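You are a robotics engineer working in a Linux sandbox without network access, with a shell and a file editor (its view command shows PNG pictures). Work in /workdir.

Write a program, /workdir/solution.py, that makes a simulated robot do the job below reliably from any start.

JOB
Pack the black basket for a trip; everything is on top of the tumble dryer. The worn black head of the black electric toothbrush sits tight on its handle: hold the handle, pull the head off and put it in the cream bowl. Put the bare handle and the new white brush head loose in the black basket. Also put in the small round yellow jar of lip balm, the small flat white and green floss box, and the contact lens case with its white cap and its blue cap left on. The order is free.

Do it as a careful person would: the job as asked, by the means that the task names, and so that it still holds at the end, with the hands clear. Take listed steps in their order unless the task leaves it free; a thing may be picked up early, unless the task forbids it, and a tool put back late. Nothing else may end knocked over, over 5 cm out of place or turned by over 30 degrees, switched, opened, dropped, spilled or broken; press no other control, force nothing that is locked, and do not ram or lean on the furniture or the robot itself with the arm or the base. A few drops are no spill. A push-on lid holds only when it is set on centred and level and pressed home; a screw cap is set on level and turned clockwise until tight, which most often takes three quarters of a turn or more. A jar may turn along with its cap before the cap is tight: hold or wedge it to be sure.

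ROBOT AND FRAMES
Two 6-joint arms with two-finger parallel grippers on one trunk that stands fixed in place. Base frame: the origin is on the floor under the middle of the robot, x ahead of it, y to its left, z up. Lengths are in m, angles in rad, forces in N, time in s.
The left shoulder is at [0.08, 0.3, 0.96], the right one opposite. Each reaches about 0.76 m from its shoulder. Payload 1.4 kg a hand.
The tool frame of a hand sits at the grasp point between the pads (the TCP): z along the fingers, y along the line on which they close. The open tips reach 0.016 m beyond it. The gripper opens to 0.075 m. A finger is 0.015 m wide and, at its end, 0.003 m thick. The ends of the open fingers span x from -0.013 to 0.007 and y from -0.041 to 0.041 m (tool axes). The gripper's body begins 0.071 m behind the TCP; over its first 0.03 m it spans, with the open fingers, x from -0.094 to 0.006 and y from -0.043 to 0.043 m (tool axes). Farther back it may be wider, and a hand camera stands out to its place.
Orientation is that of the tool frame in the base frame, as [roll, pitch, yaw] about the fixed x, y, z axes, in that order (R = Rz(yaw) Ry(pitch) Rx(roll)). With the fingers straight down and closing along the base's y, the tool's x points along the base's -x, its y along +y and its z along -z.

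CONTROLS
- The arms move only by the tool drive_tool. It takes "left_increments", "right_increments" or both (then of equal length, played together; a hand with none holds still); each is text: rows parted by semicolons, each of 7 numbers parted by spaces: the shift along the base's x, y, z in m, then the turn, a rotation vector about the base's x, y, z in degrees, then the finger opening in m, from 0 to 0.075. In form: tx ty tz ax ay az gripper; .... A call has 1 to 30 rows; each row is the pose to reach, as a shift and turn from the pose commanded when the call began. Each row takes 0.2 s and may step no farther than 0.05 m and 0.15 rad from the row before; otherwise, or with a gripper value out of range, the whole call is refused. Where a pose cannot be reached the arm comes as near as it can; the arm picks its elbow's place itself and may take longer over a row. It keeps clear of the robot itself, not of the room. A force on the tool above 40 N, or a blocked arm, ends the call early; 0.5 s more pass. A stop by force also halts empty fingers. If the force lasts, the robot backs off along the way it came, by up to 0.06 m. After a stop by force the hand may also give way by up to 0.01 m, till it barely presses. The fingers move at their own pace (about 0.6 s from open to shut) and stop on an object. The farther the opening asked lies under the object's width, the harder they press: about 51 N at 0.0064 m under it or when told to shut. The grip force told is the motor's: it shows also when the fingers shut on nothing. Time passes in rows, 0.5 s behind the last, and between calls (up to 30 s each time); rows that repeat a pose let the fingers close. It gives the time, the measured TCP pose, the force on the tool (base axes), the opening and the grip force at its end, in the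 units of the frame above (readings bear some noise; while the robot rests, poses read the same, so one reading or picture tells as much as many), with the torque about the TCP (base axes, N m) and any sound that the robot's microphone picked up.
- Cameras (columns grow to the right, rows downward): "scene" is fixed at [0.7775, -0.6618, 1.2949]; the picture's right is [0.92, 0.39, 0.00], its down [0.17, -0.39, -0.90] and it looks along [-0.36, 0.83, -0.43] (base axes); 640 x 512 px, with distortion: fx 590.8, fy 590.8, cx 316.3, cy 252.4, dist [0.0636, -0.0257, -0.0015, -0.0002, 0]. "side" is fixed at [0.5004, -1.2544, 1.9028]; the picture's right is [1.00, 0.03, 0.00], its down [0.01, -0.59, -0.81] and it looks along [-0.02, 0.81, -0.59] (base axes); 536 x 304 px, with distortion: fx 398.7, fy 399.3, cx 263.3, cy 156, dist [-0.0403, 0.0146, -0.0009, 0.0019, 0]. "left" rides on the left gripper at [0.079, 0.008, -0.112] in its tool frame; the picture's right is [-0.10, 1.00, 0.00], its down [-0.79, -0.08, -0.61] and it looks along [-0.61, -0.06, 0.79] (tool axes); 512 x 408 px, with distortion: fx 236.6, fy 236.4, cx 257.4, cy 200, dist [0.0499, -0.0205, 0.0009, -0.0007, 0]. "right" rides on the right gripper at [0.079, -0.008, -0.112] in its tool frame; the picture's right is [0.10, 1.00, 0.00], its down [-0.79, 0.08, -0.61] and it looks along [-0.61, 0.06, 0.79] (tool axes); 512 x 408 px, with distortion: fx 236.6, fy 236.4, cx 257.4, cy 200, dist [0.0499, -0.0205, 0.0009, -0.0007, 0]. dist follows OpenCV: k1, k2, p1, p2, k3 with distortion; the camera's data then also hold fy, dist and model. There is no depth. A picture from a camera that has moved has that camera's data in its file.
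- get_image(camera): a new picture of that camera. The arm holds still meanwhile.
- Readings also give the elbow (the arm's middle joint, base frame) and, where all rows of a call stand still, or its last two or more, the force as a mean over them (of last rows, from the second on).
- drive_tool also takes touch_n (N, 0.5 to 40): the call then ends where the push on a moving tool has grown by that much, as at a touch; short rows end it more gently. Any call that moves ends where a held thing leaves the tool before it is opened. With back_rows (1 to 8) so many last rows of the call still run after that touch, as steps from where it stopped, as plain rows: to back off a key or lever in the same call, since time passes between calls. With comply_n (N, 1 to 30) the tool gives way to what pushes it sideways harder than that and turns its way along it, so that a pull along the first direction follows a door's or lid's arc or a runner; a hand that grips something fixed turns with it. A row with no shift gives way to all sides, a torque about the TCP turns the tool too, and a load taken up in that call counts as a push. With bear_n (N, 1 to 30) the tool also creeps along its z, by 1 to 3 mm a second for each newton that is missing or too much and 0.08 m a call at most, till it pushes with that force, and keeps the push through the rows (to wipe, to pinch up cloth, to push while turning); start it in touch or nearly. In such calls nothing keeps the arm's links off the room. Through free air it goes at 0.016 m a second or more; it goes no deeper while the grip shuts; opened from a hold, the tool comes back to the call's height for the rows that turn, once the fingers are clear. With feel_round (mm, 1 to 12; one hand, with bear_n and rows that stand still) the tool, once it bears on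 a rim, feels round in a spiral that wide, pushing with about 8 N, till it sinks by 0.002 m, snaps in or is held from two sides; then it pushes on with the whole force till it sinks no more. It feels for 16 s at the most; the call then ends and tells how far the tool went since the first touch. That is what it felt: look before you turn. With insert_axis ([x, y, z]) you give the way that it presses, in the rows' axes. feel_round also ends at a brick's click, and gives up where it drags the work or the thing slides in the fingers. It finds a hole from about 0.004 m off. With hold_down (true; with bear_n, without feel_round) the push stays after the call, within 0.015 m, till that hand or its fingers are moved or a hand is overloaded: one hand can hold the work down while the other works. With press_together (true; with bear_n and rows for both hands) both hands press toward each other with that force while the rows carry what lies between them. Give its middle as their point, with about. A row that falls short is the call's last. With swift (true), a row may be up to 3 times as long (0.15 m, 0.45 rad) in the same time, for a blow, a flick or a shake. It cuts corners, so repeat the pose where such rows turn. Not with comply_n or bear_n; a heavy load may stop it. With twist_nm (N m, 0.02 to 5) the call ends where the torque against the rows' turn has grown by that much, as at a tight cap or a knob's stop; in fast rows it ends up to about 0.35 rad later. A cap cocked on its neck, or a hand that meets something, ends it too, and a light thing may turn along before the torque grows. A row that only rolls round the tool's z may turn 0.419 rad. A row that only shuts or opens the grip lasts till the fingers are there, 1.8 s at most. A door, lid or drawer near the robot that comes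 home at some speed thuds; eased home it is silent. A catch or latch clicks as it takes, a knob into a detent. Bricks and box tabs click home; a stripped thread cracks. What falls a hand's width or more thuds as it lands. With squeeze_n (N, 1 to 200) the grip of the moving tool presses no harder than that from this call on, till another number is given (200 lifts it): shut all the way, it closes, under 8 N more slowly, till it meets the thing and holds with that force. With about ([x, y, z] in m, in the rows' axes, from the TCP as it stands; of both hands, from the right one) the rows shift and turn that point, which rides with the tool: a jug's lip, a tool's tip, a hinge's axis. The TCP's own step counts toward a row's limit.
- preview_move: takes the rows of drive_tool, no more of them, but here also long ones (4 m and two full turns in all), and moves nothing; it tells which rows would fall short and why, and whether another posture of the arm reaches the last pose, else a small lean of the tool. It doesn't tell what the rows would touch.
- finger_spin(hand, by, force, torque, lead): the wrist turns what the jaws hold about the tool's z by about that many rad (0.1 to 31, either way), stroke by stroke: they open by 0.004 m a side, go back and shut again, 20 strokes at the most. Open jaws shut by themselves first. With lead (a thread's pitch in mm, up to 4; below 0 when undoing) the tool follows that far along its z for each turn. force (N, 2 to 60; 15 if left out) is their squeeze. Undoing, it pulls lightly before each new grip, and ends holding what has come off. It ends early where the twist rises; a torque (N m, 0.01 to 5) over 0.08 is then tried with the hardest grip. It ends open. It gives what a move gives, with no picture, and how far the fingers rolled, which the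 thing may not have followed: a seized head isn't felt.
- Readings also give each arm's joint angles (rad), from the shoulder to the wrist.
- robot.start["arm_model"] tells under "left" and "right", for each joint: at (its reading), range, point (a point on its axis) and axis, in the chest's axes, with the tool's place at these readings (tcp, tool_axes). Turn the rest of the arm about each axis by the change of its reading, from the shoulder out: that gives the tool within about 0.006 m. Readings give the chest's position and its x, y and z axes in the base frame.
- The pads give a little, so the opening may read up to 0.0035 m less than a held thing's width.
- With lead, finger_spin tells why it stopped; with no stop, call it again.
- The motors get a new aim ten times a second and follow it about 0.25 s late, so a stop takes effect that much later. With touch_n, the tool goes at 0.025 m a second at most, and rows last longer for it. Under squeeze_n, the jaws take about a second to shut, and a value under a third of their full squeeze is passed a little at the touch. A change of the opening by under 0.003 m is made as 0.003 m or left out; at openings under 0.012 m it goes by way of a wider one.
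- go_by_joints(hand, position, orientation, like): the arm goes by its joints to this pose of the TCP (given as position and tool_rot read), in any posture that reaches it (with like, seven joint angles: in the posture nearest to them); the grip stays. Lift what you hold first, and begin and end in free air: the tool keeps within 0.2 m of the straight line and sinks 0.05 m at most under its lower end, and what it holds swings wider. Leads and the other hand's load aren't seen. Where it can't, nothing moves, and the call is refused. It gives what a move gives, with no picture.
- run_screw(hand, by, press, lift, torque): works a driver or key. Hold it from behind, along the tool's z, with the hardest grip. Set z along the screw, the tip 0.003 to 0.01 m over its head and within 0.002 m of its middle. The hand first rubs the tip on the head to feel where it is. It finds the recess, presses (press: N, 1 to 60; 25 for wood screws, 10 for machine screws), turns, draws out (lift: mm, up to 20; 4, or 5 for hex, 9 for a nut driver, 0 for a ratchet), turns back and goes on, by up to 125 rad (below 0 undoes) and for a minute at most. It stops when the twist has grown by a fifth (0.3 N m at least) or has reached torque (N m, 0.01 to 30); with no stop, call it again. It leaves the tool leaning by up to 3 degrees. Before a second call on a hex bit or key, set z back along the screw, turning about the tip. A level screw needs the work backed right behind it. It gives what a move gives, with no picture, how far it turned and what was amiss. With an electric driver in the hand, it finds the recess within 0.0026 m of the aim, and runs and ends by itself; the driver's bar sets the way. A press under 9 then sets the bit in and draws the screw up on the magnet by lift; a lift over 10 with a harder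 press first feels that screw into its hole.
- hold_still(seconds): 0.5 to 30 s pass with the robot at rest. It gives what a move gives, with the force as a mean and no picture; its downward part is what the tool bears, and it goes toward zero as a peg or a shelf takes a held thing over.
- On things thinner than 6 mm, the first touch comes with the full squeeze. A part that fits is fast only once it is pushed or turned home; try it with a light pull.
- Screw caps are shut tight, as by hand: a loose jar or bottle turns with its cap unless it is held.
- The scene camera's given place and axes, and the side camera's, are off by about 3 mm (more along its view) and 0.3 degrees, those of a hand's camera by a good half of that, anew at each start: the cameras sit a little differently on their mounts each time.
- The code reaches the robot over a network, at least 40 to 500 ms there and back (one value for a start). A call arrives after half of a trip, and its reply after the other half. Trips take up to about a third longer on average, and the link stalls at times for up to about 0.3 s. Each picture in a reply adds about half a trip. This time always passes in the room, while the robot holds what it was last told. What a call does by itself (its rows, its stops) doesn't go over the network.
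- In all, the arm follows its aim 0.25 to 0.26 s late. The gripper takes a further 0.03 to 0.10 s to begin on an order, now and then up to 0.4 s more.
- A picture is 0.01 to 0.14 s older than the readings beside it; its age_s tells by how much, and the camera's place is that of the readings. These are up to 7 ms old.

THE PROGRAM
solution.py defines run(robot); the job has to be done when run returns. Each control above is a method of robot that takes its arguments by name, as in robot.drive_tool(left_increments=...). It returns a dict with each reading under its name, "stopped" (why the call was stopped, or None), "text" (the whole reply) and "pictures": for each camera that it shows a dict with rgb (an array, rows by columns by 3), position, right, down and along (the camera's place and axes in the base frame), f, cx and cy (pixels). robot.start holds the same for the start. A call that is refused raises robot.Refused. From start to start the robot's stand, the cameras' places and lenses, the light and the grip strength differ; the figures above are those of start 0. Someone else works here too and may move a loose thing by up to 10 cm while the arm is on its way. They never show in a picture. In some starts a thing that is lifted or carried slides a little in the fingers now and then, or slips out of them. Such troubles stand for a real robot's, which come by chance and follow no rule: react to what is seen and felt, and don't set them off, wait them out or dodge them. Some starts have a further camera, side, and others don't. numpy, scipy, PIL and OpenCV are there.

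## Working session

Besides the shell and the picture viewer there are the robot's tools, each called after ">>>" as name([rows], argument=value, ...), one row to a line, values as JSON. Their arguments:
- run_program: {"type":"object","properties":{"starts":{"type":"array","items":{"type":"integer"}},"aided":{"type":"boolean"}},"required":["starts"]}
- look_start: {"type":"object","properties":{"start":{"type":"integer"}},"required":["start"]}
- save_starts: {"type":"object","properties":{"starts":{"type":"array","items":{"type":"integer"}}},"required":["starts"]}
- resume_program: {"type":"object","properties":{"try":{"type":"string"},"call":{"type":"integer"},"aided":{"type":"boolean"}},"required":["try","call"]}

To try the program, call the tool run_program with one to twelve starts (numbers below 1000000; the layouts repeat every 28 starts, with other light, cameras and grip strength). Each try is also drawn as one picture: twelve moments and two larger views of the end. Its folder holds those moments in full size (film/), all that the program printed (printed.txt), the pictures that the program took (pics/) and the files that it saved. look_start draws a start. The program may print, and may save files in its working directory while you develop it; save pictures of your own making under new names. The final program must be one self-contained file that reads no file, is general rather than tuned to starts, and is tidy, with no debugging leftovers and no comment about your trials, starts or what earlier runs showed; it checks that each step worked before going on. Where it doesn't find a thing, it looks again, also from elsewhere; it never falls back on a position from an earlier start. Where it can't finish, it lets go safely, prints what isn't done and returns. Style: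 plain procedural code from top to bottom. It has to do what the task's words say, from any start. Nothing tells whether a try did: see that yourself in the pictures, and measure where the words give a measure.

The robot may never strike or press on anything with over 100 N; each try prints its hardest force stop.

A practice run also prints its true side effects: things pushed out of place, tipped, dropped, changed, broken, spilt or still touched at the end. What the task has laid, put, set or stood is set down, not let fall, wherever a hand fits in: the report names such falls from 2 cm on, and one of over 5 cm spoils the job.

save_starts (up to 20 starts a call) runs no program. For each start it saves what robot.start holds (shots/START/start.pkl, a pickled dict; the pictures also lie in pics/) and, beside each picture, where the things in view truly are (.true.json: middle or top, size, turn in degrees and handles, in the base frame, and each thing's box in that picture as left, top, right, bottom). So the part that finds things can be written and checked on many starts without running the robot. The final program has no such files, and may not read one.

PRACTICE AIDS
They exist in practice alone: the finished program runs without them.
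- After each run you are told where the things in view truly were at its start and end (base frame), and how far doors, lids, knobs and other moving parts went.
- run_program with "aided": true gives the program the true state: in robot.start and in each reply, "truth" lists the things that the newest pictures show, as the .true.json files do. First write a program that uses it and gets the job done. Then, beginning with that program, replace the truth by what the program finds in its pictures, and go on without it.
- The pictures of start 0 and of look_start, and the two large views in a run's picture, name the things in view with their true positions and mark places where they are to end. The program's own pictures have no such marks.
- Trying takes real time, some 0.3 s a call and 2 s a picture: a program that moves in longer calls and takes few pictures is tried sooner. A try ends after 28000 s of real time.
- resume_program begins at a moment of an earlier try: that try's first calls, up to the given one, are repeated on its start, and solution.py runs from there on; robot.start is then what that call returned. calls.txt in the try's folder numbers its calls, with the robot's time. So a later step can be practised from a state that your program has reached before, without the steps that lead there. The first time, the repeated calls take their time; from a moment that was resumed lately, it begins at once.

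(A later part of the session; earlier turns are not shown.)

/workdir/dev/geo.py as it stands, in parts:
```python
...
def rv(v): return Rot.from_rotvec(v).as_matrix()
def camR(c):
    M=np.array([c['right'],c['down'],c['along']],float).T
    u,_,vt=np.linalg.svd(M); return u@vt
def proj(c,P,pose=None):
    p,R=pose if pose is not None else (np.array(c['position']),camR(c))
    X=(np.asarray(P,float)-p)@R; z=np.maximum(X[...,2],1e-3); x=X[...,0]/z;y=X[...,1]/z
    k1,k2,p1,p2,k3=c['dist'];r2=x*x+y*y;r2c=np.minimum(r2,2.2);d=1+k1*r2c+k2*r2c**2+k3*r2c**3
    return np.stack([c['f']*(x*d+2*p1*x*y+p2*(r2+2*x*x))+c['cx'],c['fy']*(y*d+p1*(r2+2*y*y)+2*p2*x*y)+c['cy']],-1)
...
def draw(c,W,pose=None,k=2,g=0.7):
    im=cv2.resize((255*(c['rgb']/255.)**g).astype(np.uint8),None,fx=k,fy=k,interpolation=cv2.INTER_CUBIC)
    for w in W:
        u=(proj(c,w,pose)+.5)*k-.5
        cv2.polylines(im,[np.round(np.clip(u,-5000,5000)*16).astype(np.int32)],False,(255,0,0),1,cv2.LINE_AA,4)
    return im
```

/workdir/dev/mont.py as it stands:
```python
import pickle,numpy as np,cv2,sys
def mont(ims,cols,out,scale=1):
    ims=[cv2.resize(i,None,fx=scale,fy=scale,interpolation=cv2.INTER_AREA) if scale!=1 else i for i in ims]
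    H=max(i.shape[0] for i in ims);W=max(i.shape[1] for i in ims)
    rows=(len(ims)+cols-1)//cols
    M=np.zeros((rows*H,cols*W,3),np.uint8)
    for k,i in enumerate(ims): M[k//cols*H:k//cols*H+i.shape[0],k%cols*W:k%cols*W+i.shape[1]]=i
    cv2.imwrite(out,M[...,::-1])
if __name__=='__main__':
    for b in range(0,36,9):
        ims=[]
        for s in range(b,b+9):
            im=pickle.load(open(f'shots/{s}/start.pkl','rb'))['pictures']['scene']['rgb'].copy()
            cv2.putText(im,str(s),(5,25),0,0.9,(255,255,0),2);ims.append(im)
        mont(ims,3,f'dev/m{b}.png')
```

View /workdir/dev/v.png

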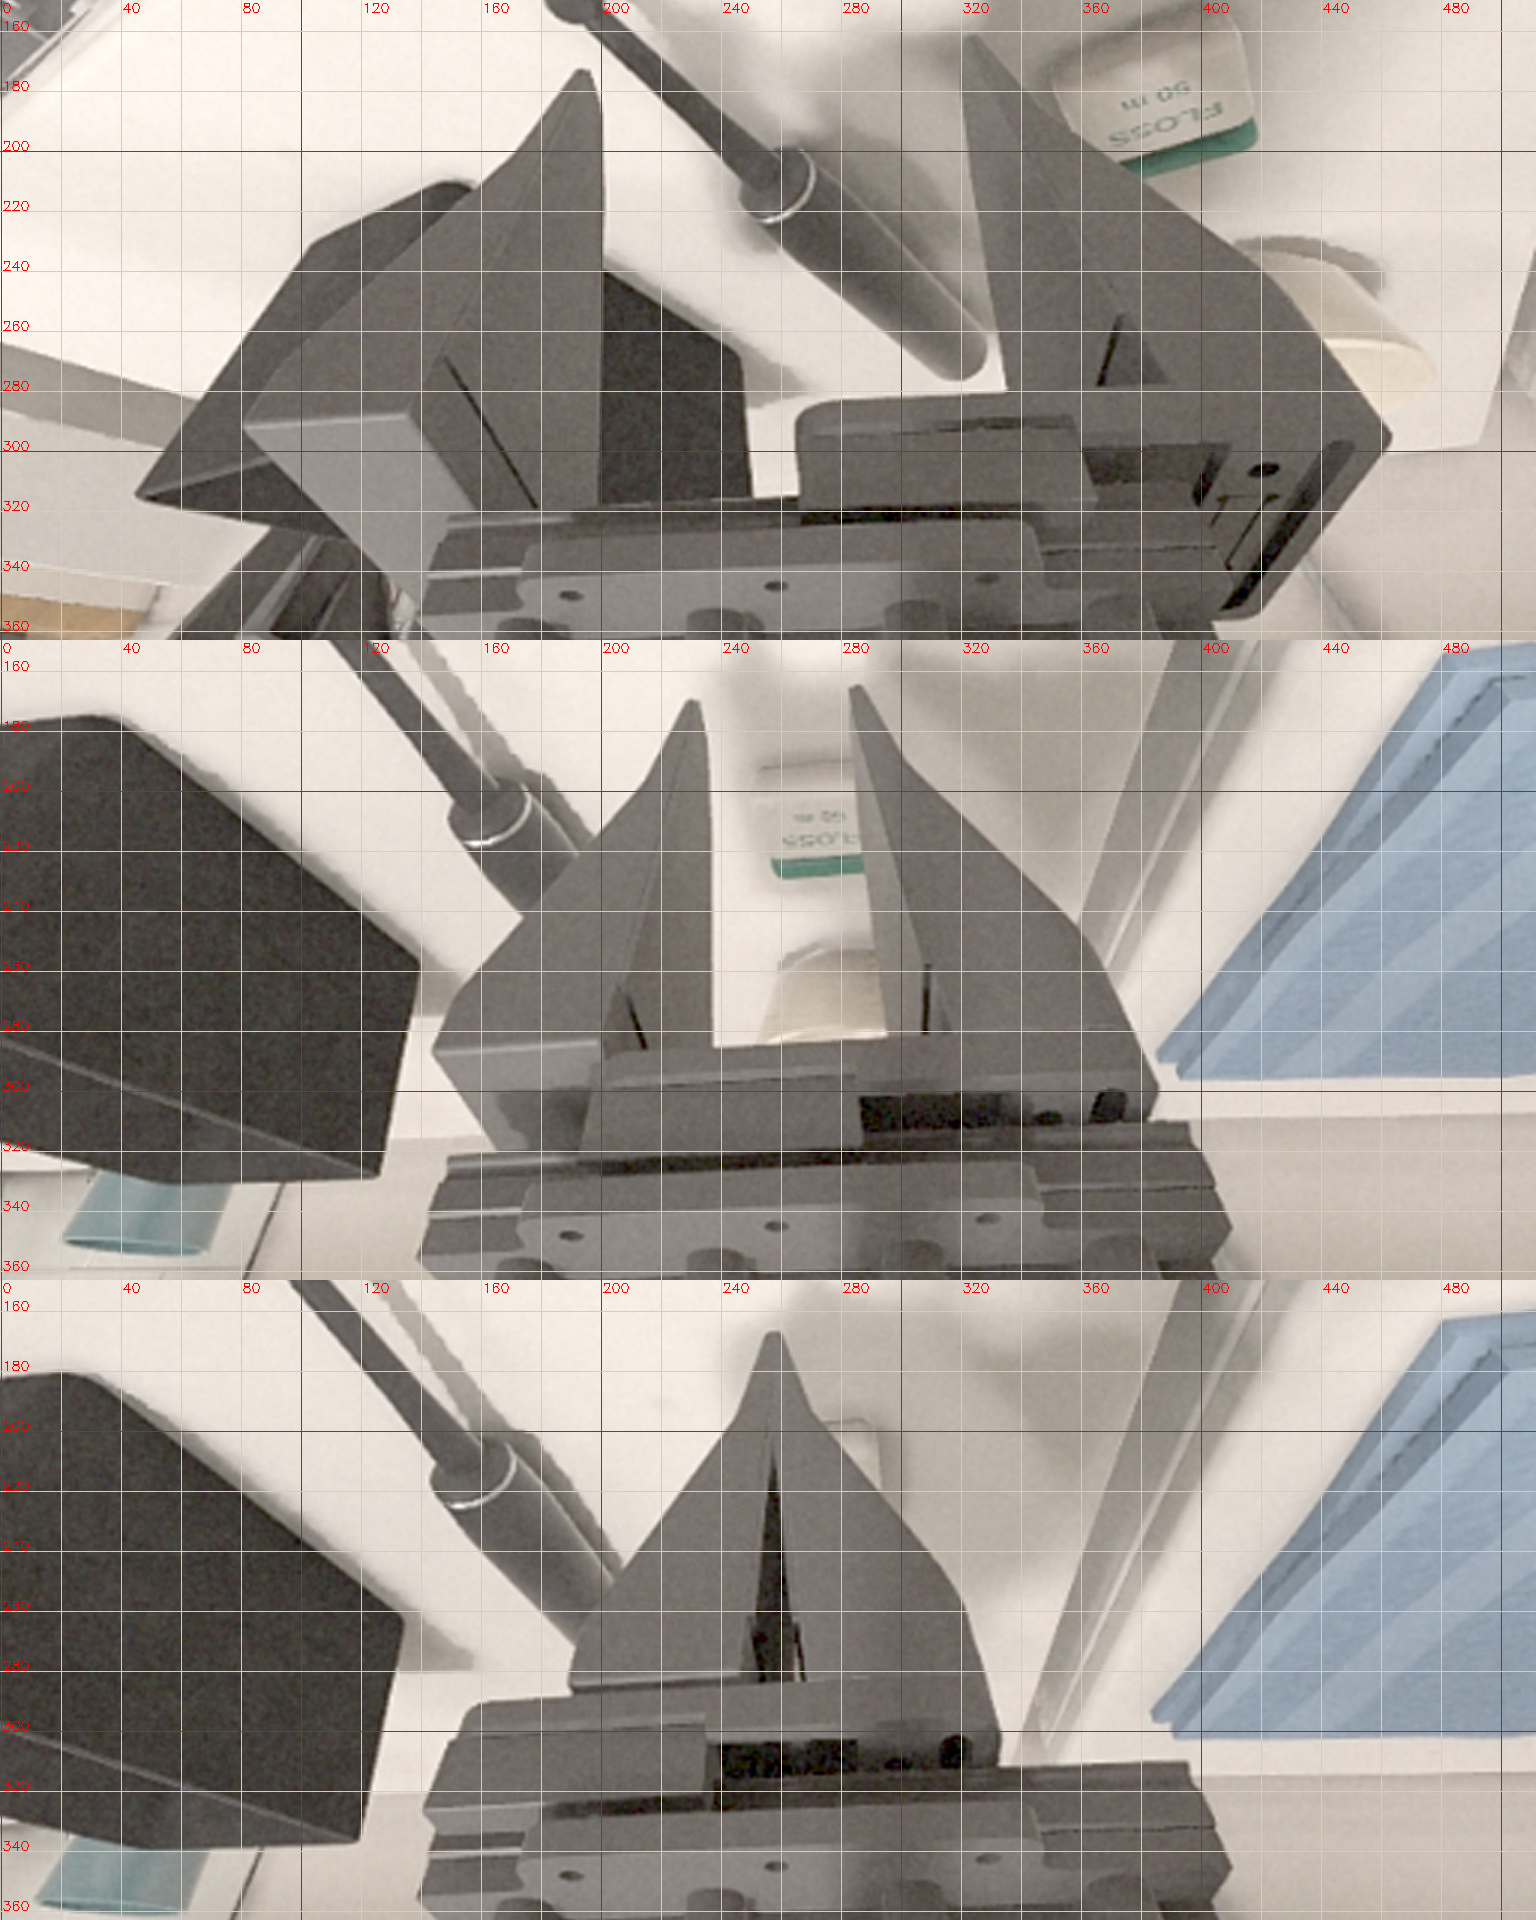

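```bash
cd /workdir; python3 - <<'E'
import sys; sys.path.insert(0,'/workdir/dev')
from geo import *
from scipy.optimize import least_squares
st,log=pickle.load(open('runs/004_start3/log.pkl','rb'))
for i in (12,18,21,13):
    h=log[i][0];c=log[i][1]['pictures'][h];r=log[i][2]
    R=Rot.from_euler('xyz',r[h+'_tool_rot']).as_matrix();p=np.array(r[h+'_position'])
    pc=R.T@(c['position']-p);Rc=R.T@camR(c);print(h,pc.round(4),Rc.T.round(4).tolist())
    if i==12: C=c;POSE=(pc,Rc)
def tri(n,s,obs):
    f=lambda x:np.concatenate([proj(C,x+[0,s*g/2,0],POSE)-u for g,u in obs])
    r=least_squares(f,np.zeros(3));print(n,(r.x*1000).round(1),r.fun.round(1))
tri('tip-',-1,[(.075,(194,173)),(.03,(231,169.5)),(0,(256,167))])
tri('tip+',1,[(.075,(324,161.5)),(.03,(285.5,164.5)),(0,(259,167))])
tri('knee-',-1,[(.075,(170,201)),(.03,(214,199)),(0,(243,196))])
tri('knee+',1,[(.075,(352,190)),(.03,(303,192)),(0,(271,195))])
tri('shoulder-',-1,[(.075,(93,270)),(.03,(152,267)),(0,(193,266))])
tri('shoulder+',1,[(.075,(424,242)),(.03,(361,246)),(0,(317,248))])
tri('base-',-1,[(.075,(81,292)),(.03,(144,286)),(0,(189,283))])
tri('inner-',-1,[(.075,(135,287)),(.03,(200,284))])
tri('base+',1,[(.075,(463,296)),(.03,(386,298)),(0,(333,302))])
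tri('inner edge-',-1,[(.075,(199,285)),(.03,(237,285))])
tri('inner top-',-1,[(.075,(199,184)),(.03,(235,181))])
tri('slide end',1,[(.075,(266,288)),(0,(156,294))])
for s in (1,5,6):
  st,log=pickle.load(open(f'runs/004_start{s}/log.pkl','rb'))
  for i in (21,23):
    h=log[i][0];c=log[i][1]['pictures'][h];g=c['rgb'].mean(2)[150:200,240:280]
    m=g<0.5*np.median(g[:8]);ys,xs=np.nonzero(m);print(s,h,xs[ys<=ys.min()+2].mean()+240,ys.min()+150)
E
```

```text
left [ 0.0783  0.0072 -0.1116] [[-0.0967, 0.9953, 0.001], [-0.788, -0.0759, -0.611], [-0.6081, -0.0599, 0.7916]]
left [ 0.079   0.0065 -0.1115] [[-0.0973, 0.9953, -0.0009], [-0.7876, -0.0775, -0.6113], [-0.6085, -0.0587, 0.7914]]
left [ 0.0784  0.0068 -0.1119] [[-0.0977, 0.9952, 0.0006], [-0.7866, -0.0768, -0.6127], [-0.6097, -0.0603, 0.7903]]
right [ 0.0788 -0.0075 -0.1125] [[0.0974, 0.9952, -0.0003], [-0.7881, 0.077, -0.6107], [-0.6078, 0.0598, 0.7919]]
tip- [ 8.1 -0.6 11.5] [-0.  -0.4  0.   0.   0.   0.4]
tip+ [ 8.9  1.5 10.3] [ 0.2 -0.2 -0.5  0.2  0.3 -0.1]
knee- [  8.  -7. -16.] [ 0.1  0.7 -0.2 -0.7  0.1  0. ]
knee+ [ 10.9   7.1 -21.1] [-0.  -1.  -0.1  0.8  0.1  0.2]
shoulder- [  8.5 -23.6 -56.6] [-0.1  1.4  0.5  0.2 -0.4 -1.6]
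shoulder+ [  8.1  23.  -52.4] [ 0.6  0.2 -1.5 -0.3  0.9  0.1]
base- [  8.9 -23.1 -64.8] [-0.5 -1.1  1.   0.5 -0.6  0.6]
inner- [  8.5  -4.3 -64.7] [ 0.   0.7 -0.  -0.7]
base+ [  6.3  24.  -72. ] [ 0.6  0.1 -1.6  1.   1.  -1.1]
inner edge- [-44.1  -1.8 -31.2] [ 0.1  1.2 -0.1 -1.2]
inner top- [ 0.2  0.6 10.8] [-0.  -0.1  0.   0.1]
slide end [  6.6 -34.4 -66.6] [-0.  -0.4  0.   0.4]
1 left 267.4 156
1 right 258.0 167
5 left 256.29411764705884 170
5 right 258.29411764705884 167
6 left 256.46153846153845 167
6 right 257.6666666666667 166
```

```bash
cd /workdir; cat > dev/fit.py <<'E'
import sys; sys.path.insert(0,'/workdir/dev')
from geo import *
from scipy.optimize import least_squares
from scipy.ndimage import map_coordinates, gaussian_filter
def ring(c,r,ax=2,n=24):
    a=np.arange(n)*2*np.pi/n;P=np.zeros((n,3));i,j=[(1,2),(0,2),(0,1)][ax];P[:,i]=np.cos(a);P[:,j]=np.sin(a);return np.array(c)+r*P
def rrect(l,w,r,z,c=(0,0)):
    o=[]
    for k,(sx,sy) in enumerate([(1,1),(-1,1),(-1,-1),(1,-1)]):
        a=np.linspace(0,np.pi/2,5)+k*np.pi/2
        o.append(np.stack([c[0]+sx*(l/2-r)+r*np.cos(a),c[1]+sy*(w/2-r)+r*np.sin(a),z+0*a],1))
    return np.concatenate(o)
SH=dict(bl=.17,bw=.08,br=.008,tl=.19,tw=.1,tr=.01,bh=.09,jr=.018,jh=.026,cr=.015,ch=.016,h0=.0125,h1=.014,h2=.014,h3=.0125,s0=.0065,s1=.0035,hx0=-.075,hx1=.075,tipx=-.1505,tipr=.0065,lx0=.016,lx1=.025,lw=.042,lz0=0.,lz1=.016,wr=.047,wb=.03,wm=.042,wh=.046,m0=.03,m1=.038,mh=.096,mx=.22,my=-.18)
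def models(s):
    M={}
    M['basket']=('dark',[np.r_[rrect(s['bl'],s['bw'],s['br'],0),rrect(s['tl'],s['tw'],s['tr'],s['bh'])]])
    M['jar']=('yellow',[np.r_[ring([0,0,0.001],s['jr']),ring([0,0,s['jh']],s['jr'])]+[.06,-.11,0]])
    M['blue']=('blue',[np.r_[ring([0,0,.005],s['cr']),ring([0,0,s['ch']],s['cr'])]+[-.014,-.12,0]])
    o=np.array([.026,.14,.0155]);X=lambda x:np.array([x,0,x*0.0087])+o
    M['brush']=('dark',[np.concatenate([ring(X(x),r,0) for x,r in((s['hx0'],s['h0']),(-.045,s['h1']),(0.02,s['h2']),(s['hx1'],s['h3']))]),np.r_[ring(X(s['hx0']),s['s0'],0),ring(X(-.145),s['s1'],0)],np.r_[ring(X(s['tipx'])+[0,0,.003],s['tipr']),ring(X(s['tipx'])-[0,0,.003],s['tipr'])]])
    M['lid']=('green',[np.concatenate([rrect(s['lx1']-s['lx0'],s['lw'],.003,z,((s['lx1']+s['lx0'])/2,0)) for z in(s['lz0']+.002,s['lz1']-.001)])+[-.01,.24,0]])
    M['bowl']=('cream',[np.concatenate([ring([.12,.24,z],r,n=36) for z,r in((0,s['wb']),(.022,s['wm']),(s['wh'],s['wr']))])])
    M['mug']=('green',[np.r_[ring([s['mx'],s['my'],0],s['m0']),ring([s['mx'],s['my'],s['mh']],s['m1'])]])
    return M
def chans(c):
    im=cv2.GaussianBlur(c['rgb'].astype(np.float32),(0,0),0.7);g=im.mean(2)
    top=im[:160].reshape(-1,3) if im.shape[0]==408 else im.reshape(-1,3)
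    t=top[(top.mean(1)>np.percentile(top.mean(1),50))&(top.max(1)<250)]
    w=np.median(t/t.mean(1,keepdims=True),0);im=im/w;W=np.percentile(g,85)
    r,gg,b=im[...,0],im[...,1],im[...,2];s=im.mean(2)+0.15*W
    return dict(dark=np.clip(1-g/W/0.6,0,1)*1.0,yellow=(r-b)/s*.7,blue=(b-r)/s*.7,green=(gg-r)/s*1.5,cream=(r-b)/s*4)
def selfmask(c,h,gap):
    Rc=np.array([[-0.0970,0.9953,0.],[-0.7877,-0.0768,-0.6113],[-0.6084,-0.0593,0.7914]]);pc=np.array([.079,.008,-.112])
    if h=='right': Rc=Rc*[1,-1,1];Rc[0]*=-1;pc=pc*[1,-1,1]
    m=np.zeros(c['rgb'].shape[:2],np.uint8)
    for s in(-1,1):
        for q in([[.009,0,.013],[.009,.002,.013],[-.001,0,.013],[.009,.008,-.019],[-.03,0,-.019],[.009,0,-.019]],[[.009,.008,-.019],[-.03,0,-.019],[.009,0,-.019],[.009,.024,-.053],[.008,.024,-.072],[.008,0,-.072],[-.06,0,-.045],[-.06,.024,-.075]]):
            P=np.array(q)+[0,gap/2,0];P[:,1]*=s
            cv2.fillConvexPoly(m,cv2.convexHull(np.round(proj(c,P,(pc,Rc.T))).astype(np.int32)),1)
    m[275:,130:400]=1;m[300:]=1
    return cv2.dilate(m,np.ones((9,9),np.uint8))>0
def outline(c,pose,parts,step=4):
    out=[];H=[];N=[]
    for P in parts:
        X=(P-pose[0])@pose[1]
        if X[:,2].min()<0.02:return []
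        n=(X[:,:2]/X[:,2:]*c['f']).astype(np.float32);N.append((n,X[:,2]));H.append(cv2.convexHull(n,returnPoints=False)[:,0])
    for k,idx in enumerate(H):
        n,z=N[k];nx=np.roll(idx,-1);e=n[nx]-n[idx];L=np.linalg.norm(e,axis=1);cum=np.r_[0,np.cumsum(L)]
        t=np.arange(step/2,cum[-1],step);j=np.searchsorted(cum,t)-1;a=(t-cum[j])/L[j]
        q=n[idx[j]]+a[:,None]*e[j];nor=np.stack([e[j,1],-e[j,0]],1)/L[j,None]
        nor*=np.sign(((q-n.mean(0))*nor).sum(1))[:,None]
        a3=a/z[nx[j]]/(a/z[nx[j]]+(1-a)/z[idx[j]])
        ok=np.abs(q).max(1)<330
        for k2,i2 in enumerate(H):
            if k2!=k: ok&=np.array([cv2.pointPolygonTest(N[k2][0][i2],(float(x),float(y)),True)<-1 for x,y in q])
        out.append((k,idx[j][ok],nx[j][ok],a3[ok],nor[ok]))
    return out
def pts(parts,o): k,i,j,a,_=o; return parts[k][i]*(1-a[:,None])+parts[k][j]*a[:,None]
def matches(c,ch,mask,pose,M,off,L):
    res=[]
    for name,(cn,parts) in M.items():
        parts=[p+off for p in parts]
        for o in outline(c,pose,parts):
            if not len(o[1]):continue
            u=proj(c,pts(parts,o),pose);nor=o[4];t=np.arange(-L-2,L+2.01,.5)
            S=u[:,None]+nor[:,None]*t[None,:,None]
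            v=map_coordinates(ch[cn],[S[...,1],S[...,0]],order=1,cval=np.nan)
            bad=map_coordinates(mask.astype(np.float32),[S[...,1],S[...,0]],order=0,cval=1)>0
            v[bad]=np.nan
            d=np.nan_to_num(v[:,:-4]-v[:,4:],nan=-1);tt=t[2:-2];b=np.clip(d.argmax(1),1,d.shape[1]-2);r=np.arange(len(b))
            d0,d1,d2=d[r,b-1],d[r,b],d[r,b+1]
            ok=(d1>0.12)&(d0>0)&(d2>0)&(d1>=d0)&(d1>=d2)&~bad[:,len(t)//2]
            sh=tt[b]+0.25*(d0-d2)/np.minimum(d0-2*d1+d2,-1e-6)
            res.append((name,tuple([o[0]]+[x[ok] for x in o[1:]]),(u+nor*sh[:,None])[ok]))
    return res
def resid(c,pose,M,off,mt):
    return np.concatenate([((proj(c,pts(M[n][1],o)+off,pose)-u)*o[4]).sum(1) for n,o,u in mt]+[np.zeros(0)])
def cpose(c,tcp,x):
    R=rv(x[3:]);return (tcp+x[:3]+R@(np.array(c['position'])-tcp),R@camR(c))
def fitpose(c,ch,mask,tcp,M,off,x0=None,Ls=(20,14,10,6,4,3,3)):
    x=np.zeros(6) if x0 is None else x0.copy()
    for L in Ls:
        mt=matches(c,ch,mask,cpose(c,tcp,x),M,off,L)
        sg=np.array([.006]*3+[.08]*3)*(1 if L<8 else .3)
        r=least_squares(lambda x:np.r_[resid(c,cpose(c,tcp,x),M,off,mt),x/sg],x,loss='cauchy',f_scale=max(.7,L/4),x_scale=sg);x=r.x
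    e=resid(c,cpose(c,tcp,x),M,off,mt)
    return x,mt,e
def drawfit(c,pose,M,off,mt,k=2):
    im=draw(c,[],k=k)
    for n,(cn,parts) in M.items():
        parts=[p+off for p in parts]
        for o in outline(c,pose,parts,2):
            for u in (proj(c,pts(parts,o),pose)+.5)*k:
                if 0<=u[0]<im.shape[1] and 0<=u[1]<im.shape[0]: im[int(u[1]),int(u[0])]=(255,0,0)
    for n,o,U in mt:
        for u in (U+.5)*k: cv2.circle(im,(int(u[0]),int(u[1])),1,(0,255,0),-1)
    return im
E
cat > dev/fitall.py <<'E'
from fit import *
from mont import mont
D=[]
for run in ['003_start0','003_start2','004_start1','004_start3','004_start5','004_start6']:
    st,log=pickle.load(open(f'/workdir/runs/{run}/log.pkl','rb'))
    t={x['name']:x for x in st['truth']};off=np.array(t['electric toothbrush']['centre'])-[.026,.14,0];off[2]=.85
    for hh in('left','right'):
      x0=None
      for i,l in enumerate(log[:18]):
        h=l[0]
        if h!=hh or i<2 or len(l)<3:continue
        c=l[1]['pictures'][h];r=l[2];tcp=np.array(r[h+'_position']);M=models(SH)
        if run=='004_start1':M.pop('lid')
        ch=chans(c);mask=selfmask(c,h,r[h+'_finger_gap'])
        x,mt,e=fitpose(c,ch,mask,tcp,M,off,x0);x0=x
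        R=Rot.from_euler('xyz',r[h+'_tool_rot']).as_matrix()
        print(run,h,i,(x[:3]*1000).round(1),np.degrees(x[3:]).round(1),'tool',np.degrees(R.T@x[3:]).round(1),len(e),np.median(abs(e)).round(2))
        D.append(dict(run=run,h=h,i=i,c=c,r=r,tcp=tcp,off=off,x=x,mt=mt,am=st['arm_model']))
pickle.dump(D,open('D.pkl','wb'))
mont([drawfit(d['c'],cpose(d['c'],d['tcp'],d['x']),models(SH),d['off'],d['mt'],1.85)[:480] for d in [D[i] for i in(17,25,33,41,51,59)]],2,'v.png')
E
cd dev; time python3 fitall.py
```

```text
004_start1 left 2 [2.  0.4 4.8] [-0.5 -3.1  0.7] tool [-0.5 -3.1 -0.6] 187 0.64
004_start1 left 4 [ 2.5 -0.   8. ] [-0.6 -2.3  0.5] tool [-0.8 -2.3 -0.3] 234 0.52
004_start1 left 6 [ 0.3 -2.3  4. ] [-0.7 -3.2  0.5] tool [-1.8 -2.8  0.1] 254 0.51
004_start1 left 8 [3.9 2.4 9.3] [-1.1 -1.6  0. ] tool [ 0.8 -1.8 -0.3] 217 0.82
004_start1 left 10 [ 3.7  0.3 16. ] [0.3 0.7 0.1] tool [-0.3  0.7  0. ] 181 0.65
004_start1 left 12 [ 1.2 -2.3  2.9] [-0.2 -3.6  1.2] tool [-1.6 -3.4 -0.9] 158 0.91
004_start1 left 14 [ 4.8 -0.4 20.7] [-0.   0.9  0.1] tool [-0.3  0.9  0. ] 194 0.76
004_start1 left 16 [-1.2 -3.8  2.5] [-0.3 -3.   0.8] tool [-1.3 -2.8 -0.7] 108 0.56
004_start1 right 3 [ 5.6 -0.7  4.1] [-5.6 -0.6  2.5] tool [ 4.4  0.9 -4.2] 193 0.45
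004_start1 right 5 [3.  1.5 0.7] [-5.3 -0.6  1.4] tool [ 3.7  1.7 -3.8] 198 0.53
004_start1 right 7 [ 3.8 -0.3 -2.7] [-4.7 -1.8  1.6] tool [ 3.3  2.3 -3.3] 196 0.5
004_start1 right 9 [-1.5  2.6  0.5] [-5.8 -1.6  1.6] tool [ 4.5 -0.5 -4.2] 187 0.56
004_start1 right 11 [ 2.6 -1.1 -2. ] [-5.3 -1.5  1.9] tool [ 4.5 -0.5 -3.7] 126 0.33
004_start1 right 13 [ 3.2  2.2 -0.2] [-6.2  1.6  3.3] tool [ 4.3  2.6 -5.1] 108 0.38
004_start1 right 15 [ 4.8 -2.7  8.4] [-4.4  3.3  2.5] tool [ 4.1  1.6 -4. ] 110 0.34
004_start1 right 17 [ 9.4 -0.1  4.8] [-5.9 -0.2  4.2] tool [ 4.8  2.7 -4.6] 54 0.17
004_start3 left 2 [ 4.5  4.  -0.9] [-1.8  2.5 -3.9] tool [3.4 2.  3.1] 173 0.49
004_start3 left 4 [ 3.3  5.7 -2.8] [-1.5  1.9 -4.1] tool [3.7 0.9 2.7] 259 0.53
004_start3 left 6 [-4.2 -1.  -7. ] [-1.9 -0.2 -2.8] tool [ 2.1 -1.6  2.2] 247 0.57
004_start3 left 8 [-4.   2.5 -4.8] [-1.4  0.9 -3.5] tool [2.8 0.6 2.6] 223 0.67
004_start3 left 10 [-1.6  9.8  3.7] [-2.3  3.9 -4.4] tool [3.4 3.9 3.6] 196 0.48
004_start3 left 12 [-1.   3.6 -5.8] [-0.6  0.4 -2.4] tool [1.2 0.1 2.1] 140 0.49
004_start3 left 14 [-0.1  3.8  6.1] [-1.8  4.6 -3.8] tool [1.1 4.9 3.6] 217 0.73
004_start3 left 16 [1.7 4.5 2. ] [-1.   3.7 -3.3] tool [3.  2.7 3. ] 110 0.42
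004_start3 right 3 [0.5 2.5 6.3] [-0.1  0.1 -1.2] tool [0.5 0.1 1.1] 209 0.5
004_start3 right 5 [-0.4  2.7  4.6] [ 0.6  0.1 -0.9] tool [-0.  -0.2  1.1] 223 0.58
004_start3 right 7 [-2.1 -0.2  1.1] [ 0.6 -0.2 -1.3] tool [ 0.3 -0.6  1.3] 198 0.54
004_start3 right 9 [-4.8  2.7  3.9] [ 0.4 -1.2 -1.4] tool [ 0.5 -1.3  1.3] 167 0.33
004_start3 right 11 [0.6 0.2 0.3] [ 0.5 -1.  -1.4] tool [ 0.1 -1.1  1.5] 137 0.63
004_start3 right 13 [1.1 1.6 8.2] [-1.6  0.8 -0.2] tool [ 1.4  1.1 -0.3] 124 0.4
004_start3 right 15 [-2.7 -0.5 -1.3] [ 1.4 -1.6 -1.7] tool [-1.2 -1.   2.2] 131 0.36
004_start3 right 17 [ 0.1  3.8 -4.1] [ 0.1 -0.2 -1.5] tool [ 0.1 -0.2  1.5] 64 0.26
004_start5 left 2 [3.8 0.3 1.3] [-0.9 -0.9  0.9] tool [ 0.4 -1.1 -1.1] 192 0.58
004_start5 left 4 [ 2.3 -0.3  3.1] [-1.  -0.5  1. ] tool [ 0.2 -0.9 -1.2] 241 0.53
004_start5 left 6 [ 1.8 -1.4  0.6] [-1.1 -1.   0.7] tool [-0.2 -1.5 -0.6] 246 0.55
004_start5 left 8 [-4.2 -5.9  0.1] [-1.  -2.1  3. ] tool [-0.6 -2.3 -3. ] 208 0.71
004_start5 left 10 [ 1.3 -0.6  3.9] [-1.1  0.1  0.9] tool [ 0.8  0.1 -1.2] 222 1.23
004_start5 left 12 [ 0.  -2.2 -1.5] [-0.1 -2.2  1.9] tool [-1.3 -2.  -1.6] 152 0.64
004_start5 left 14 [ 3.1 -0.7 14.8] [-1.   2.5  0.9] tool [-0.1  2.7 -0.9] 205 0.72
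004_start5 left 16 [ 0.3 -2.6  4.8] [0.3 0.  0.9] tool [-0.3  0.2 -0.9] 113 0.48
004_start5 right 3 [-5.2 -2.8  6.4] [ 0.4  3.  -1.4] tool [-0.7  2.8  1.7] 209 0.55
004_start5 right 5 [-6.3 -3.   2.9] [ 1.1  2.8 -1. ] tool [-1.4  2.1  2. ] 223 0.56
004_start5 right 7 [-5.1 -7.6  0.7] [ 1.2  2.6 -1.6] tool [-1.8  0.9  2.7] 195 0.53
004_start5 right 9 [-8.6 -2.3  1.4] [ 0.9  1.3 -1.1] tool [-0.5  1.1  1.5] 176 0.53
004_start5 right 11 [-4.7 -5.9  1.1] [ 1.1  2.  -1.7] tool [-0.8  1.8  2.1] 140 0.52
004_start5 right 13 [-4.1 -4.7  7.6] [-0.1  3.3 -0.6] tool [-0.2  3.2  0.7] 117 0.31
004_start5 right 15 [-7.2 -2.6  1. ] [ 1.3  1.9 -2.2] tool [0.2 2.2 2.3] 116 0.36
004_start5 right 17 [-0.9 -4.1  3.6] [ 0.1  3.6 -1.8] tool [-1.6  3.1  1.9] 63 0.2
004_start6 left 2 [ 3.5 -0.3  0.4] [-0.1  0.2  1.4] tool [-0.2  0.2 -1.4] 191 0.63
004_start6 left 4 [2.  0.4 2.2] [0.1 0.8 1.7] tool [-0.4  0.7 -1.6] 251 0.55
004_start6 left 6 [ 0.8 -1.1 -0.1] [-0.1  0.3  1.2] tool [-0.2  0.2 -1.2] 238 0.54
004_start6 left 8 [ 2.2 -0.6  2.7] [-0.8  0.8  1.1] tool [ 0.5  0.7 -1.4] 218 0.7
004_start6 left 10 [-1.5  1.9  7.3] [0.3 1.8 1.3] tool [-0.7  1.7 -1.1] 212 0.78
004_start6 left 12 [-0.7 -0.1 -2.6] [ 1.2 -1.4  2.5] tool [-2.3 -0.7 -2. ] 127 0.58
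004_start6 left 14 [ 1.6 -0.6 11.1] [0.2 2.1 1.4] tool [-1.2  1.9 -1.1] 207 0.79
004_start6 left 16 [-0.6 -1.6  5.8] [2.3 1.1 1.5] tool [-1.6  2.1 -1.3] 108 0.57
004_start6 right 3 [-0.4  6.1  9.8] [ 2.  -3.1 -4.1] tool [ 0.2 -3.5  4.2] 228 0.56
004_start6 right 5 [-0.9  4.3 11.6] [ 2.9 -2.8 -3.7] tool [ 0.5 -3.7  3.9] 227 0.58
004_start6 right 7 [-2.   3.7  6.7] [ 2.7 -2.7 -4.3] tool [ 2.1 -3.7  3.8] 212 0.59
004_start6 right 9 [-0.1  5.3  8.9] [ 3.1 -3.7 -4.1] tool [-0.2 -4.3  4.7] 167 0.55
004_start6 right 11 [1.1 3.1 4.3] [ 3.  -4.4 -4.3] tool [-0.6 -4.8  4.8] 143 0.54
004_start6 right 13 [ 0.4  0.1 11.9] [ 1.  -2.7 -3.8] tool [ 0.8 -2.8  3.8] 163 0.7
004_start6 right 15 [2.6 3.  4.8] [ 3.2 -4.4 -4.4] tool [-2.7 -3.1  5.7] 148 0.26
004_start6 right 17 [ 1.2  8.3 -1.8] [ 2.1 -2.5 -4.5] tool [-0.2 -3.2  4.6] 77 0.35
real	0m16.586s
user	0m16.317s
sys	0m0.303s
```

View /workdir/dev/v.png

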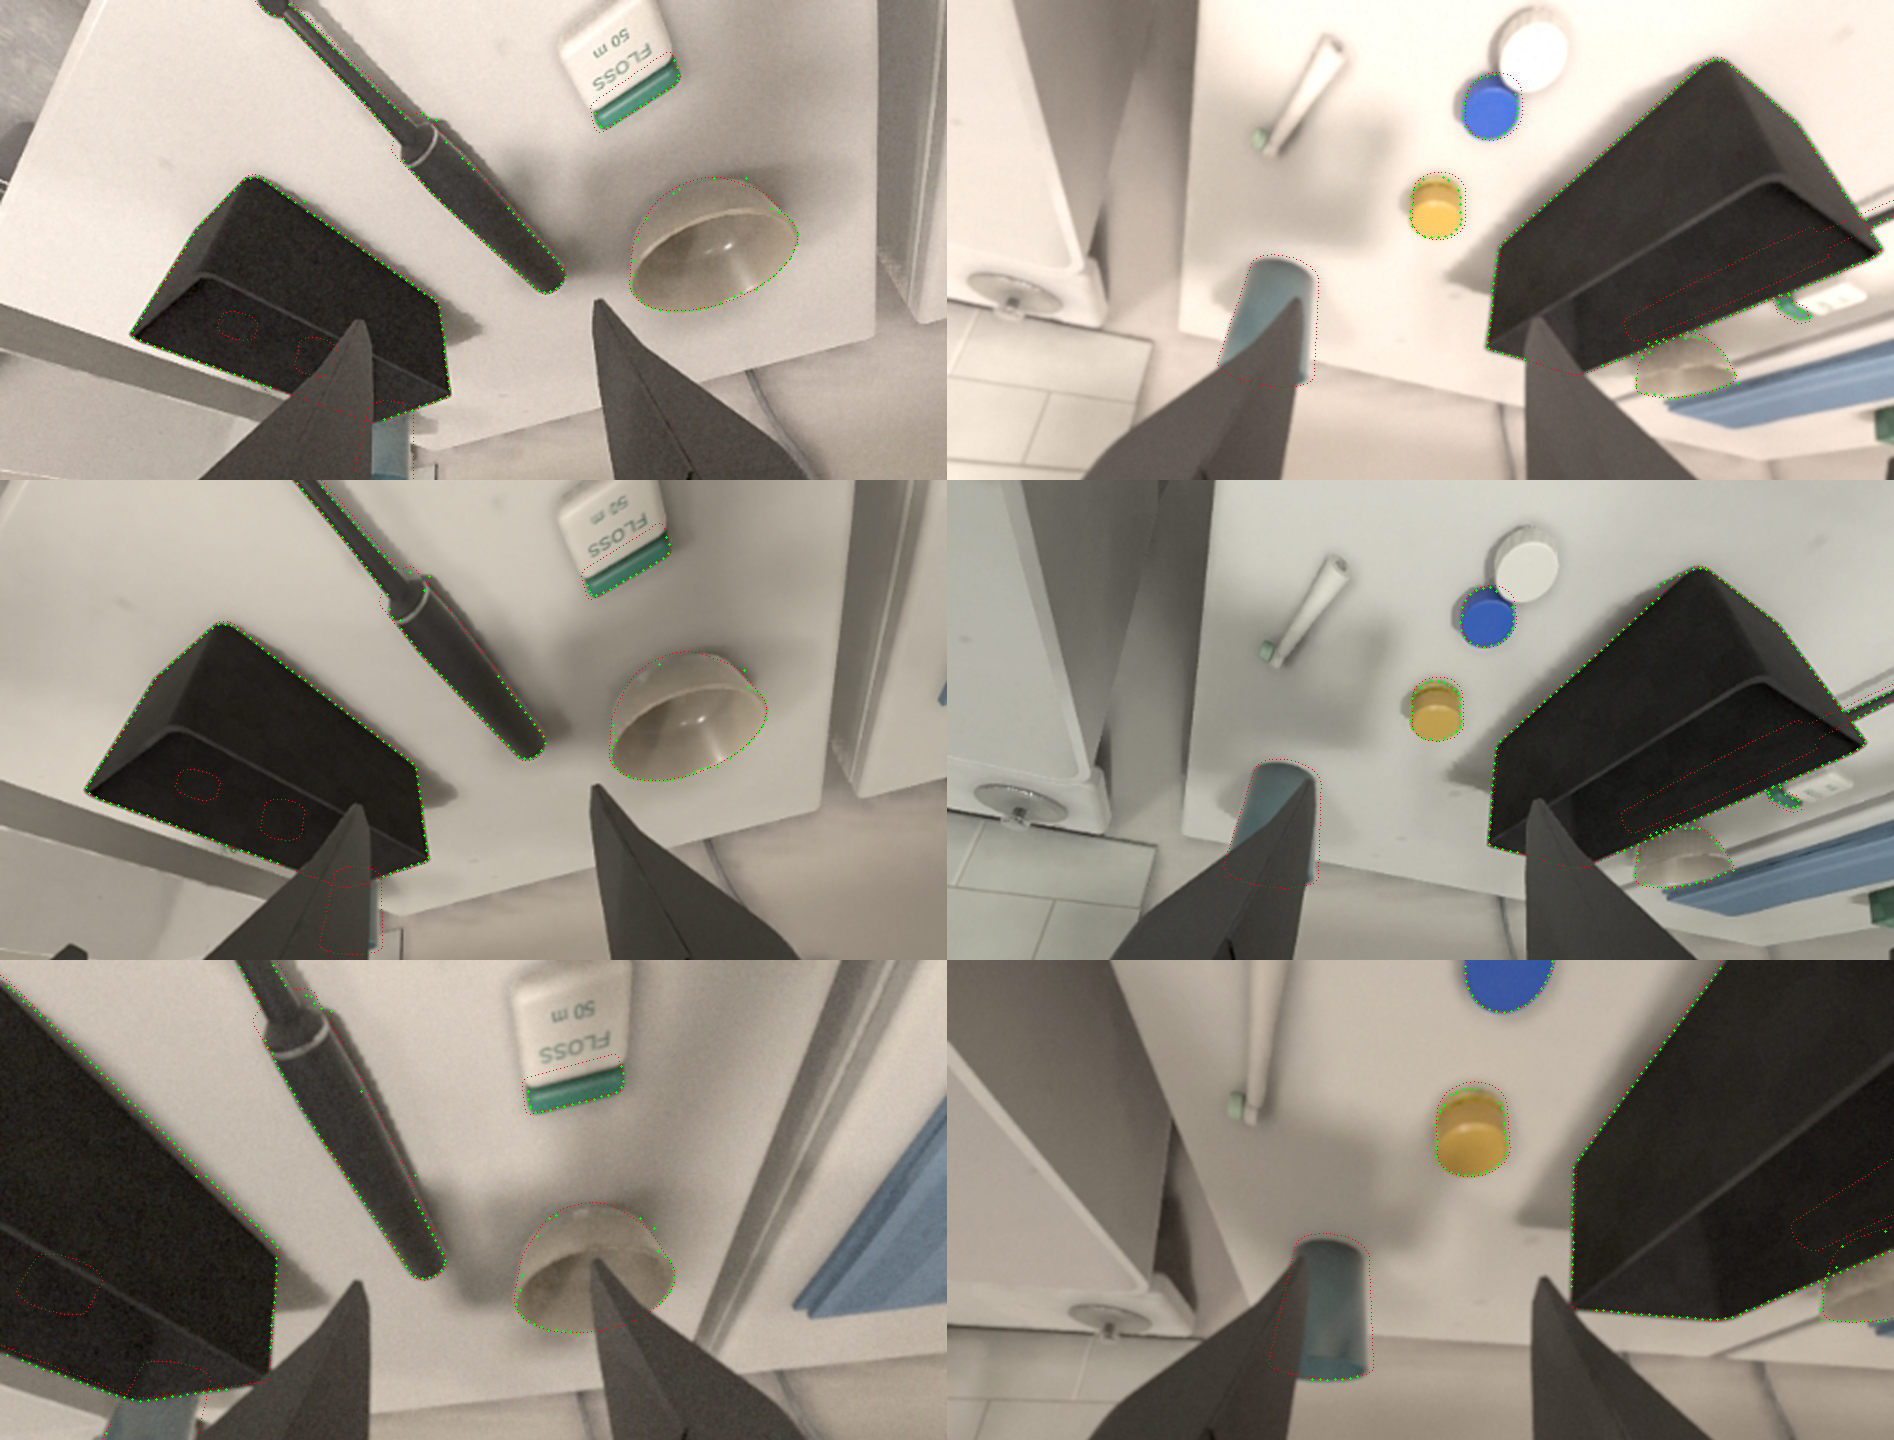

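```bash
cd /workdir/dev; cat > shape.py <<'E'
from fit import *
D=pickle.load(open('D.pkl','rb'))
S=dict(SH,tx=.0,sh=-.068,hs=.007,bx=0.0)
import fit
def models(s):
    M=fit.models(s)
    o=np.array([.026,.14,.0155]);X=lambda x:np.array([x,0,x*0.0087])+o
    M['brush'][1][0]=np.concatenate([ring(X(x),r,0) for x,r in((s['hx0'],s['hs']),(s['sh'],s['h0']),(-.045,s['h1']),(0.02,s['h2']),(s['hx1']-.003,s['h3']),(s['hx1'],s['h3']-.003))])
    return M
keys=[k for k in S if k not in('hx0','tx','bx','lx0','lz0')]
for d in D:
    d['ch']=chans(d['c']);d['mask']=selfmask(d['c'],d['h'],d['r'][d['h']+'_finger_gap']);d['b']=0.
def res(d,M,x):
    pose=cpose(d['c'],d['tcp'],x[:6]);e=resid(d['c'],pose,M,d['off'],d['mt'])
    return e+x[6]*np.concatenate([np.full(len(u),M[n][0]=='dark') for n,o,u in d['mt']])
for it in range(8):
    M=models(S);Ms=[models(dict(S,**{k:S[k]+1e-4})) for k in keys]
    H=np.eye(len(keys))/.003**2;g=np.zeros(len(keys));st=[];tot=[]
    for d in D:
        MM=dict(M)
        if d['run']=='004_start1':MM.pop('lid')
        if d['h']=='left': MM={k:v for k,v in MM.items() if k in('basket','brush','lid','bowl')}
        else: MM={k:v for k,v in MM.items() if k in('basket','jar','blue','mug')}
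        d['mt']=matches(d['c'],d['ch'],d['mask'],cpose(d['c'],d['tcp'],d['x']),MM,d['off'],4 if it<4 else 2.5)
        x=np.r_[d['x'],d['b']];e=res(d,M,x);w=1/(1+(e/.6)**2)/.5**2/3;tot.append(np.median(abs(e)))
        Js=np.stack([(res(d,m,x)-e)/1e-4 for m in Ms],1);Jx=np.stack([(res(d,M,x+1e-4*v)-e)/1e-4 for v in np.eye(7)],1)
        pr=1/np.array([.008]*3+[.08]*3+[.3])**2
        A=Jx.T@(w[:,None]*Jx)+np.diag(pr);B=Jx.T@(w[:,None]*Js);gx=Jx.T@(w*e)+pr*x;Ai=np.linalg.inv(A)
        H+=Js.T@(w[:,None]*Js)-B.T@Ai@B;g+=Js.T@(w*e)-B.T@Ai@gx;st.append((Ai,B,gx))
    ds=-np.linalg.solve(H,g)
    for k,v in zip(keys,ds):S[k]+=v
    for d,(Ai,B,gx) in zip(D,st):
        dx=-Ai@(gx+B@ds);d['x']=d['x']+dx[:6];d['b']+=dx[6];d['cov']=Ai
    print(it,np.mean(tot))
print({k:round(v*1000,1) for k,v in S.items()})
for d in D:
    d.pop('ch');d.pop('mask')
    if d['run'] in('004_start1','004_start6'):print(d['run'],d['h'],d['i'],(d['x'][:3]*1000).round(1),np.degrees(d['x'][3:]).round(1),round(d['b'],2),(np.sqrt(np.diag(d['cov']))[:6]*[1e3,1e3,1e3,57,57,57]).round(1))
pickle.dump((S,D),open('D2.pkl','wb'))
E
time python3 shape.py
```

```text
0 0.5411979858203146
1 0.3454795558814616
2 0.2875554866700206
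3 0.2745918740147878
4 0.24802349353151176
5 0.23610268518808875
6 0.2294728723462766
7 0.22837789522413748
{'bl': np.float64(169.8), 'bw': np.float64(81.8), 'br': np.float64(6.5), 'tl': np.float64(189.0), 'tw': np.float64(98.1), 'tr': np.float64(8.6), 'bh': np.float64(86.9), 'jr': np.float64(16.8), 'jh': np.float64(23.1), 'cr': np.float64(14.3), 'ch': np.float64(14.3), 'h0': np.float64(11.1), 'h1': np.float64(13.1), 'h2': np.float64(12.4), 'h3': np.float64(11.1), 's0': np.float64(5.4), 's1': np.float64(2.7), 'hx0': -75.0, 'hx1': np.float64(74.3), 'tipx': np.float64(-149.2), 'tipr': np.float64(5.6), 'lx0': 16.0, 'lx1': np.float64(22.1), 'lw': np.float64(39.2), 'lz0': 0.0, 'lz1': np.float64(15.1), 'wr': np.float64(46.8), 'wb': np.float64(31.0), 'wm': np.float64(40.0), 'wh': np.float64(43.5), 'm0': np.float64(25.0), 'm1': np.float64(32.4), 'mh': np.float64(95.7), 'mx': np.float64(216.5), 'my': np.float64(-180.1), 'tx': 0.0, 'sh': np.float64(-70.3), 'hs': np.float64(4.6), 'bx': 0.0}
004_start1 left 2 [ 2.9 -1.1  1.4] [-0.3 -3.1  0.7] -0.05 [0.8 0.3 1.1 0.2 0.2 0.1]
004_start1 left 4 [ 1.6 -1.2  3.9] [-0.6 -2.7  0.8] -0.06 [0.7 0.3 0.6 0.1 0.2 0.1]
004_start1 left 6 [ 1.4 -3.3  2.1] [-0.6 -2.9  0.5] -0.03 [0.6 0.3 0.4 0.1 0.2 0.1]
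004_start1 left 8 [6.  1.5 8.6] [-0.5 -0.5 -0.2] 0.46 [0.7 0.3 0.6 0.1 0.3 0.1]
004_start1 left 10 [ 2.9 -0.4 10.4] [-0.2 -0.2  0.1] 0.7 [0.6 0.1 0.6 0.1 0.2 0.1]
004_start1 left 12 [ 2.5 -2.4  1.2] [-0.5 -3.4  0.9] 0.02 [0.3 0.4 0.6 0.2 0.2 0.1]
004_start1 left 14 [ 3.5 -1.4 10.6] [-0.3 -1.   0.4] 0.33 [0.6 0.3 1.2 0.2 0.3 0.1]
004_start1 left 16 [ 2.6 -3.6  1.3] [-0.5 -2.6  0.8] -0.03 [0.7 0.7 2.6 0.3 0.6 0.2]
004_start1 right 3 [ 5.5  0.3 -2.3] [-5.2 -0.9  2.3] -0.06 [1.  1.3 1.3 0.4 0.3 0.2]
004_start1 right 5 [ 3.8  3.4 -4.3] [-5.2 -0.8  1.5] -0.13 [0.8 0.6 0.8 0.2 0.2 0.2]
004_start1 right 7 [ 5.3  1.8 -4.6] [-5.  -1.5  1.6] -0.13 [0.4 0.4 0.7 0.2 0.2 0.1]
004_start1 right 9 [ 2.3  2.8 -5.4] [-5.  -0.8  1.7] -0.06 [0.4 0.3 0.7 0.2 0.2 0.1]
004_start1 right 11 [ 4.7 -0.  -4.8] [-5.2 -0.6  2.3] -0.03 [0.5 0.4 0.5 0.4 0.2 0.2]
004_start1 right 13 [ 3.2  6.3 -8.4] [-4.8 -0.6  1.8] 0.14 [0.4 0.4 0.8 0.3 0.3 0.2]
004_start1 right 15 [ 6.  -3.4 -1.7] [-4.4  0.9  3. ] -0.09 [0.8 0.7 1.  0.3 0.5 0.2]
004_start1 right 17 [ 7.5 -0.4 -1.2] [-5.  -1.2  3.5] -0.04 [1.9 2.4 2.8 0.7 0.7 0.4]
004_start6 left 2 [ 2.1 -1.1 -3. ] [ 0.1 -0.1  1.8] -0.23 [0.7 0.3 0.8 0.1 0.2 0.1]
004_start6 left 4 [ 0.  -0.3 -3.1] [-0.2 -0.1  2. ] -0.28 [0.5 0.3 0.4 0.1 0.1 0.1]
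004_start6 left 6 [-0.7 -3.1 -3.9] [ 0.1 -0.1  1.7] -0.33 [0.3 0.3 0.3 0.1 0.1 0.1]
004_start6 left 8 [ 0.7  1.5 -1.9] [-2.2 -0.1  1.2] 0.07 [0.4 0.3 0.4 0.1 0.2 0.1]
004_start6 left 10 [-3.3  2.   5.2] [0.3 1.7 1.4] 0.72 [0.5 0.1 0.4 0.1 0.2 0.1]
004_start6 left 12 [ 1.   0.3 -4.4] [ 0.6 -0.7  2. ] -0.09 [0.4 0.4 0.5 0.1 0.2 0.1]
004_start6 left 14 [ 1.9 -1.1  4.3] [0.2 1.4 1.7] 0.13 [0.4 0.2 0.8 0.1 0.3 0.1]
004_start6 left 16 [ 1.  -0.5 -0.8] [1.2 0.3 1.9] -0.12 [0.6 0.7 1.6 0.3 0.4 0.1]
004_start6 right 3 [1.5 6.9 2. ] [ 2.7 -3.5 -4.1] -0.2 [0.9 1.2 1.2 0.3 0.2 0.2]
004_start6 right 5 [0.1 7.6 5.6] [ 3.  -3.1 -3.7] -0.41 [0.8 0.7 0.8 0.2 0.2 0.2]
004_start6 right 7 [-0.2  6.6  4.1] [ 2.4 -2.5 -4.2] -0.44 [0.4 0.4 0.5 0.2 0.1 0.1]
004_start6 right 9 [1.  5.9 3.4] [ 3.4 -4.1 -3.8] -0.34 [0.4 0.3 0.8 0.2 0.2 0.1]
004_start6 right 11 [3.2 4.9 1.4] [ 2.8 -3.7 -4.2] -0.27 [0.4 0.2 0.3 0.1 0.2 0.2]
004_start6 right 13 [2.5 4.9 2.3] [ 2.4 -4.1 -4.5] -0.12 [0.3 0.3 0.5 0.1 0.2 0.2]
004_start6 right 15 [3.8 3.9 0.8] [ 3.  -4.6 -4.4] -0.06 [0.5 0.5 1.  0.2 0.2 0.1]
004_start6 right 17 [ 1.8  8.2 -0.2] [ 1.7 -2.5 -4.4] -0.29 [1.9 2.6 3.1 0.8 0.8 0.4]
real	0m10.399s
user	0m10.100s
sys	0m0.422s
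```

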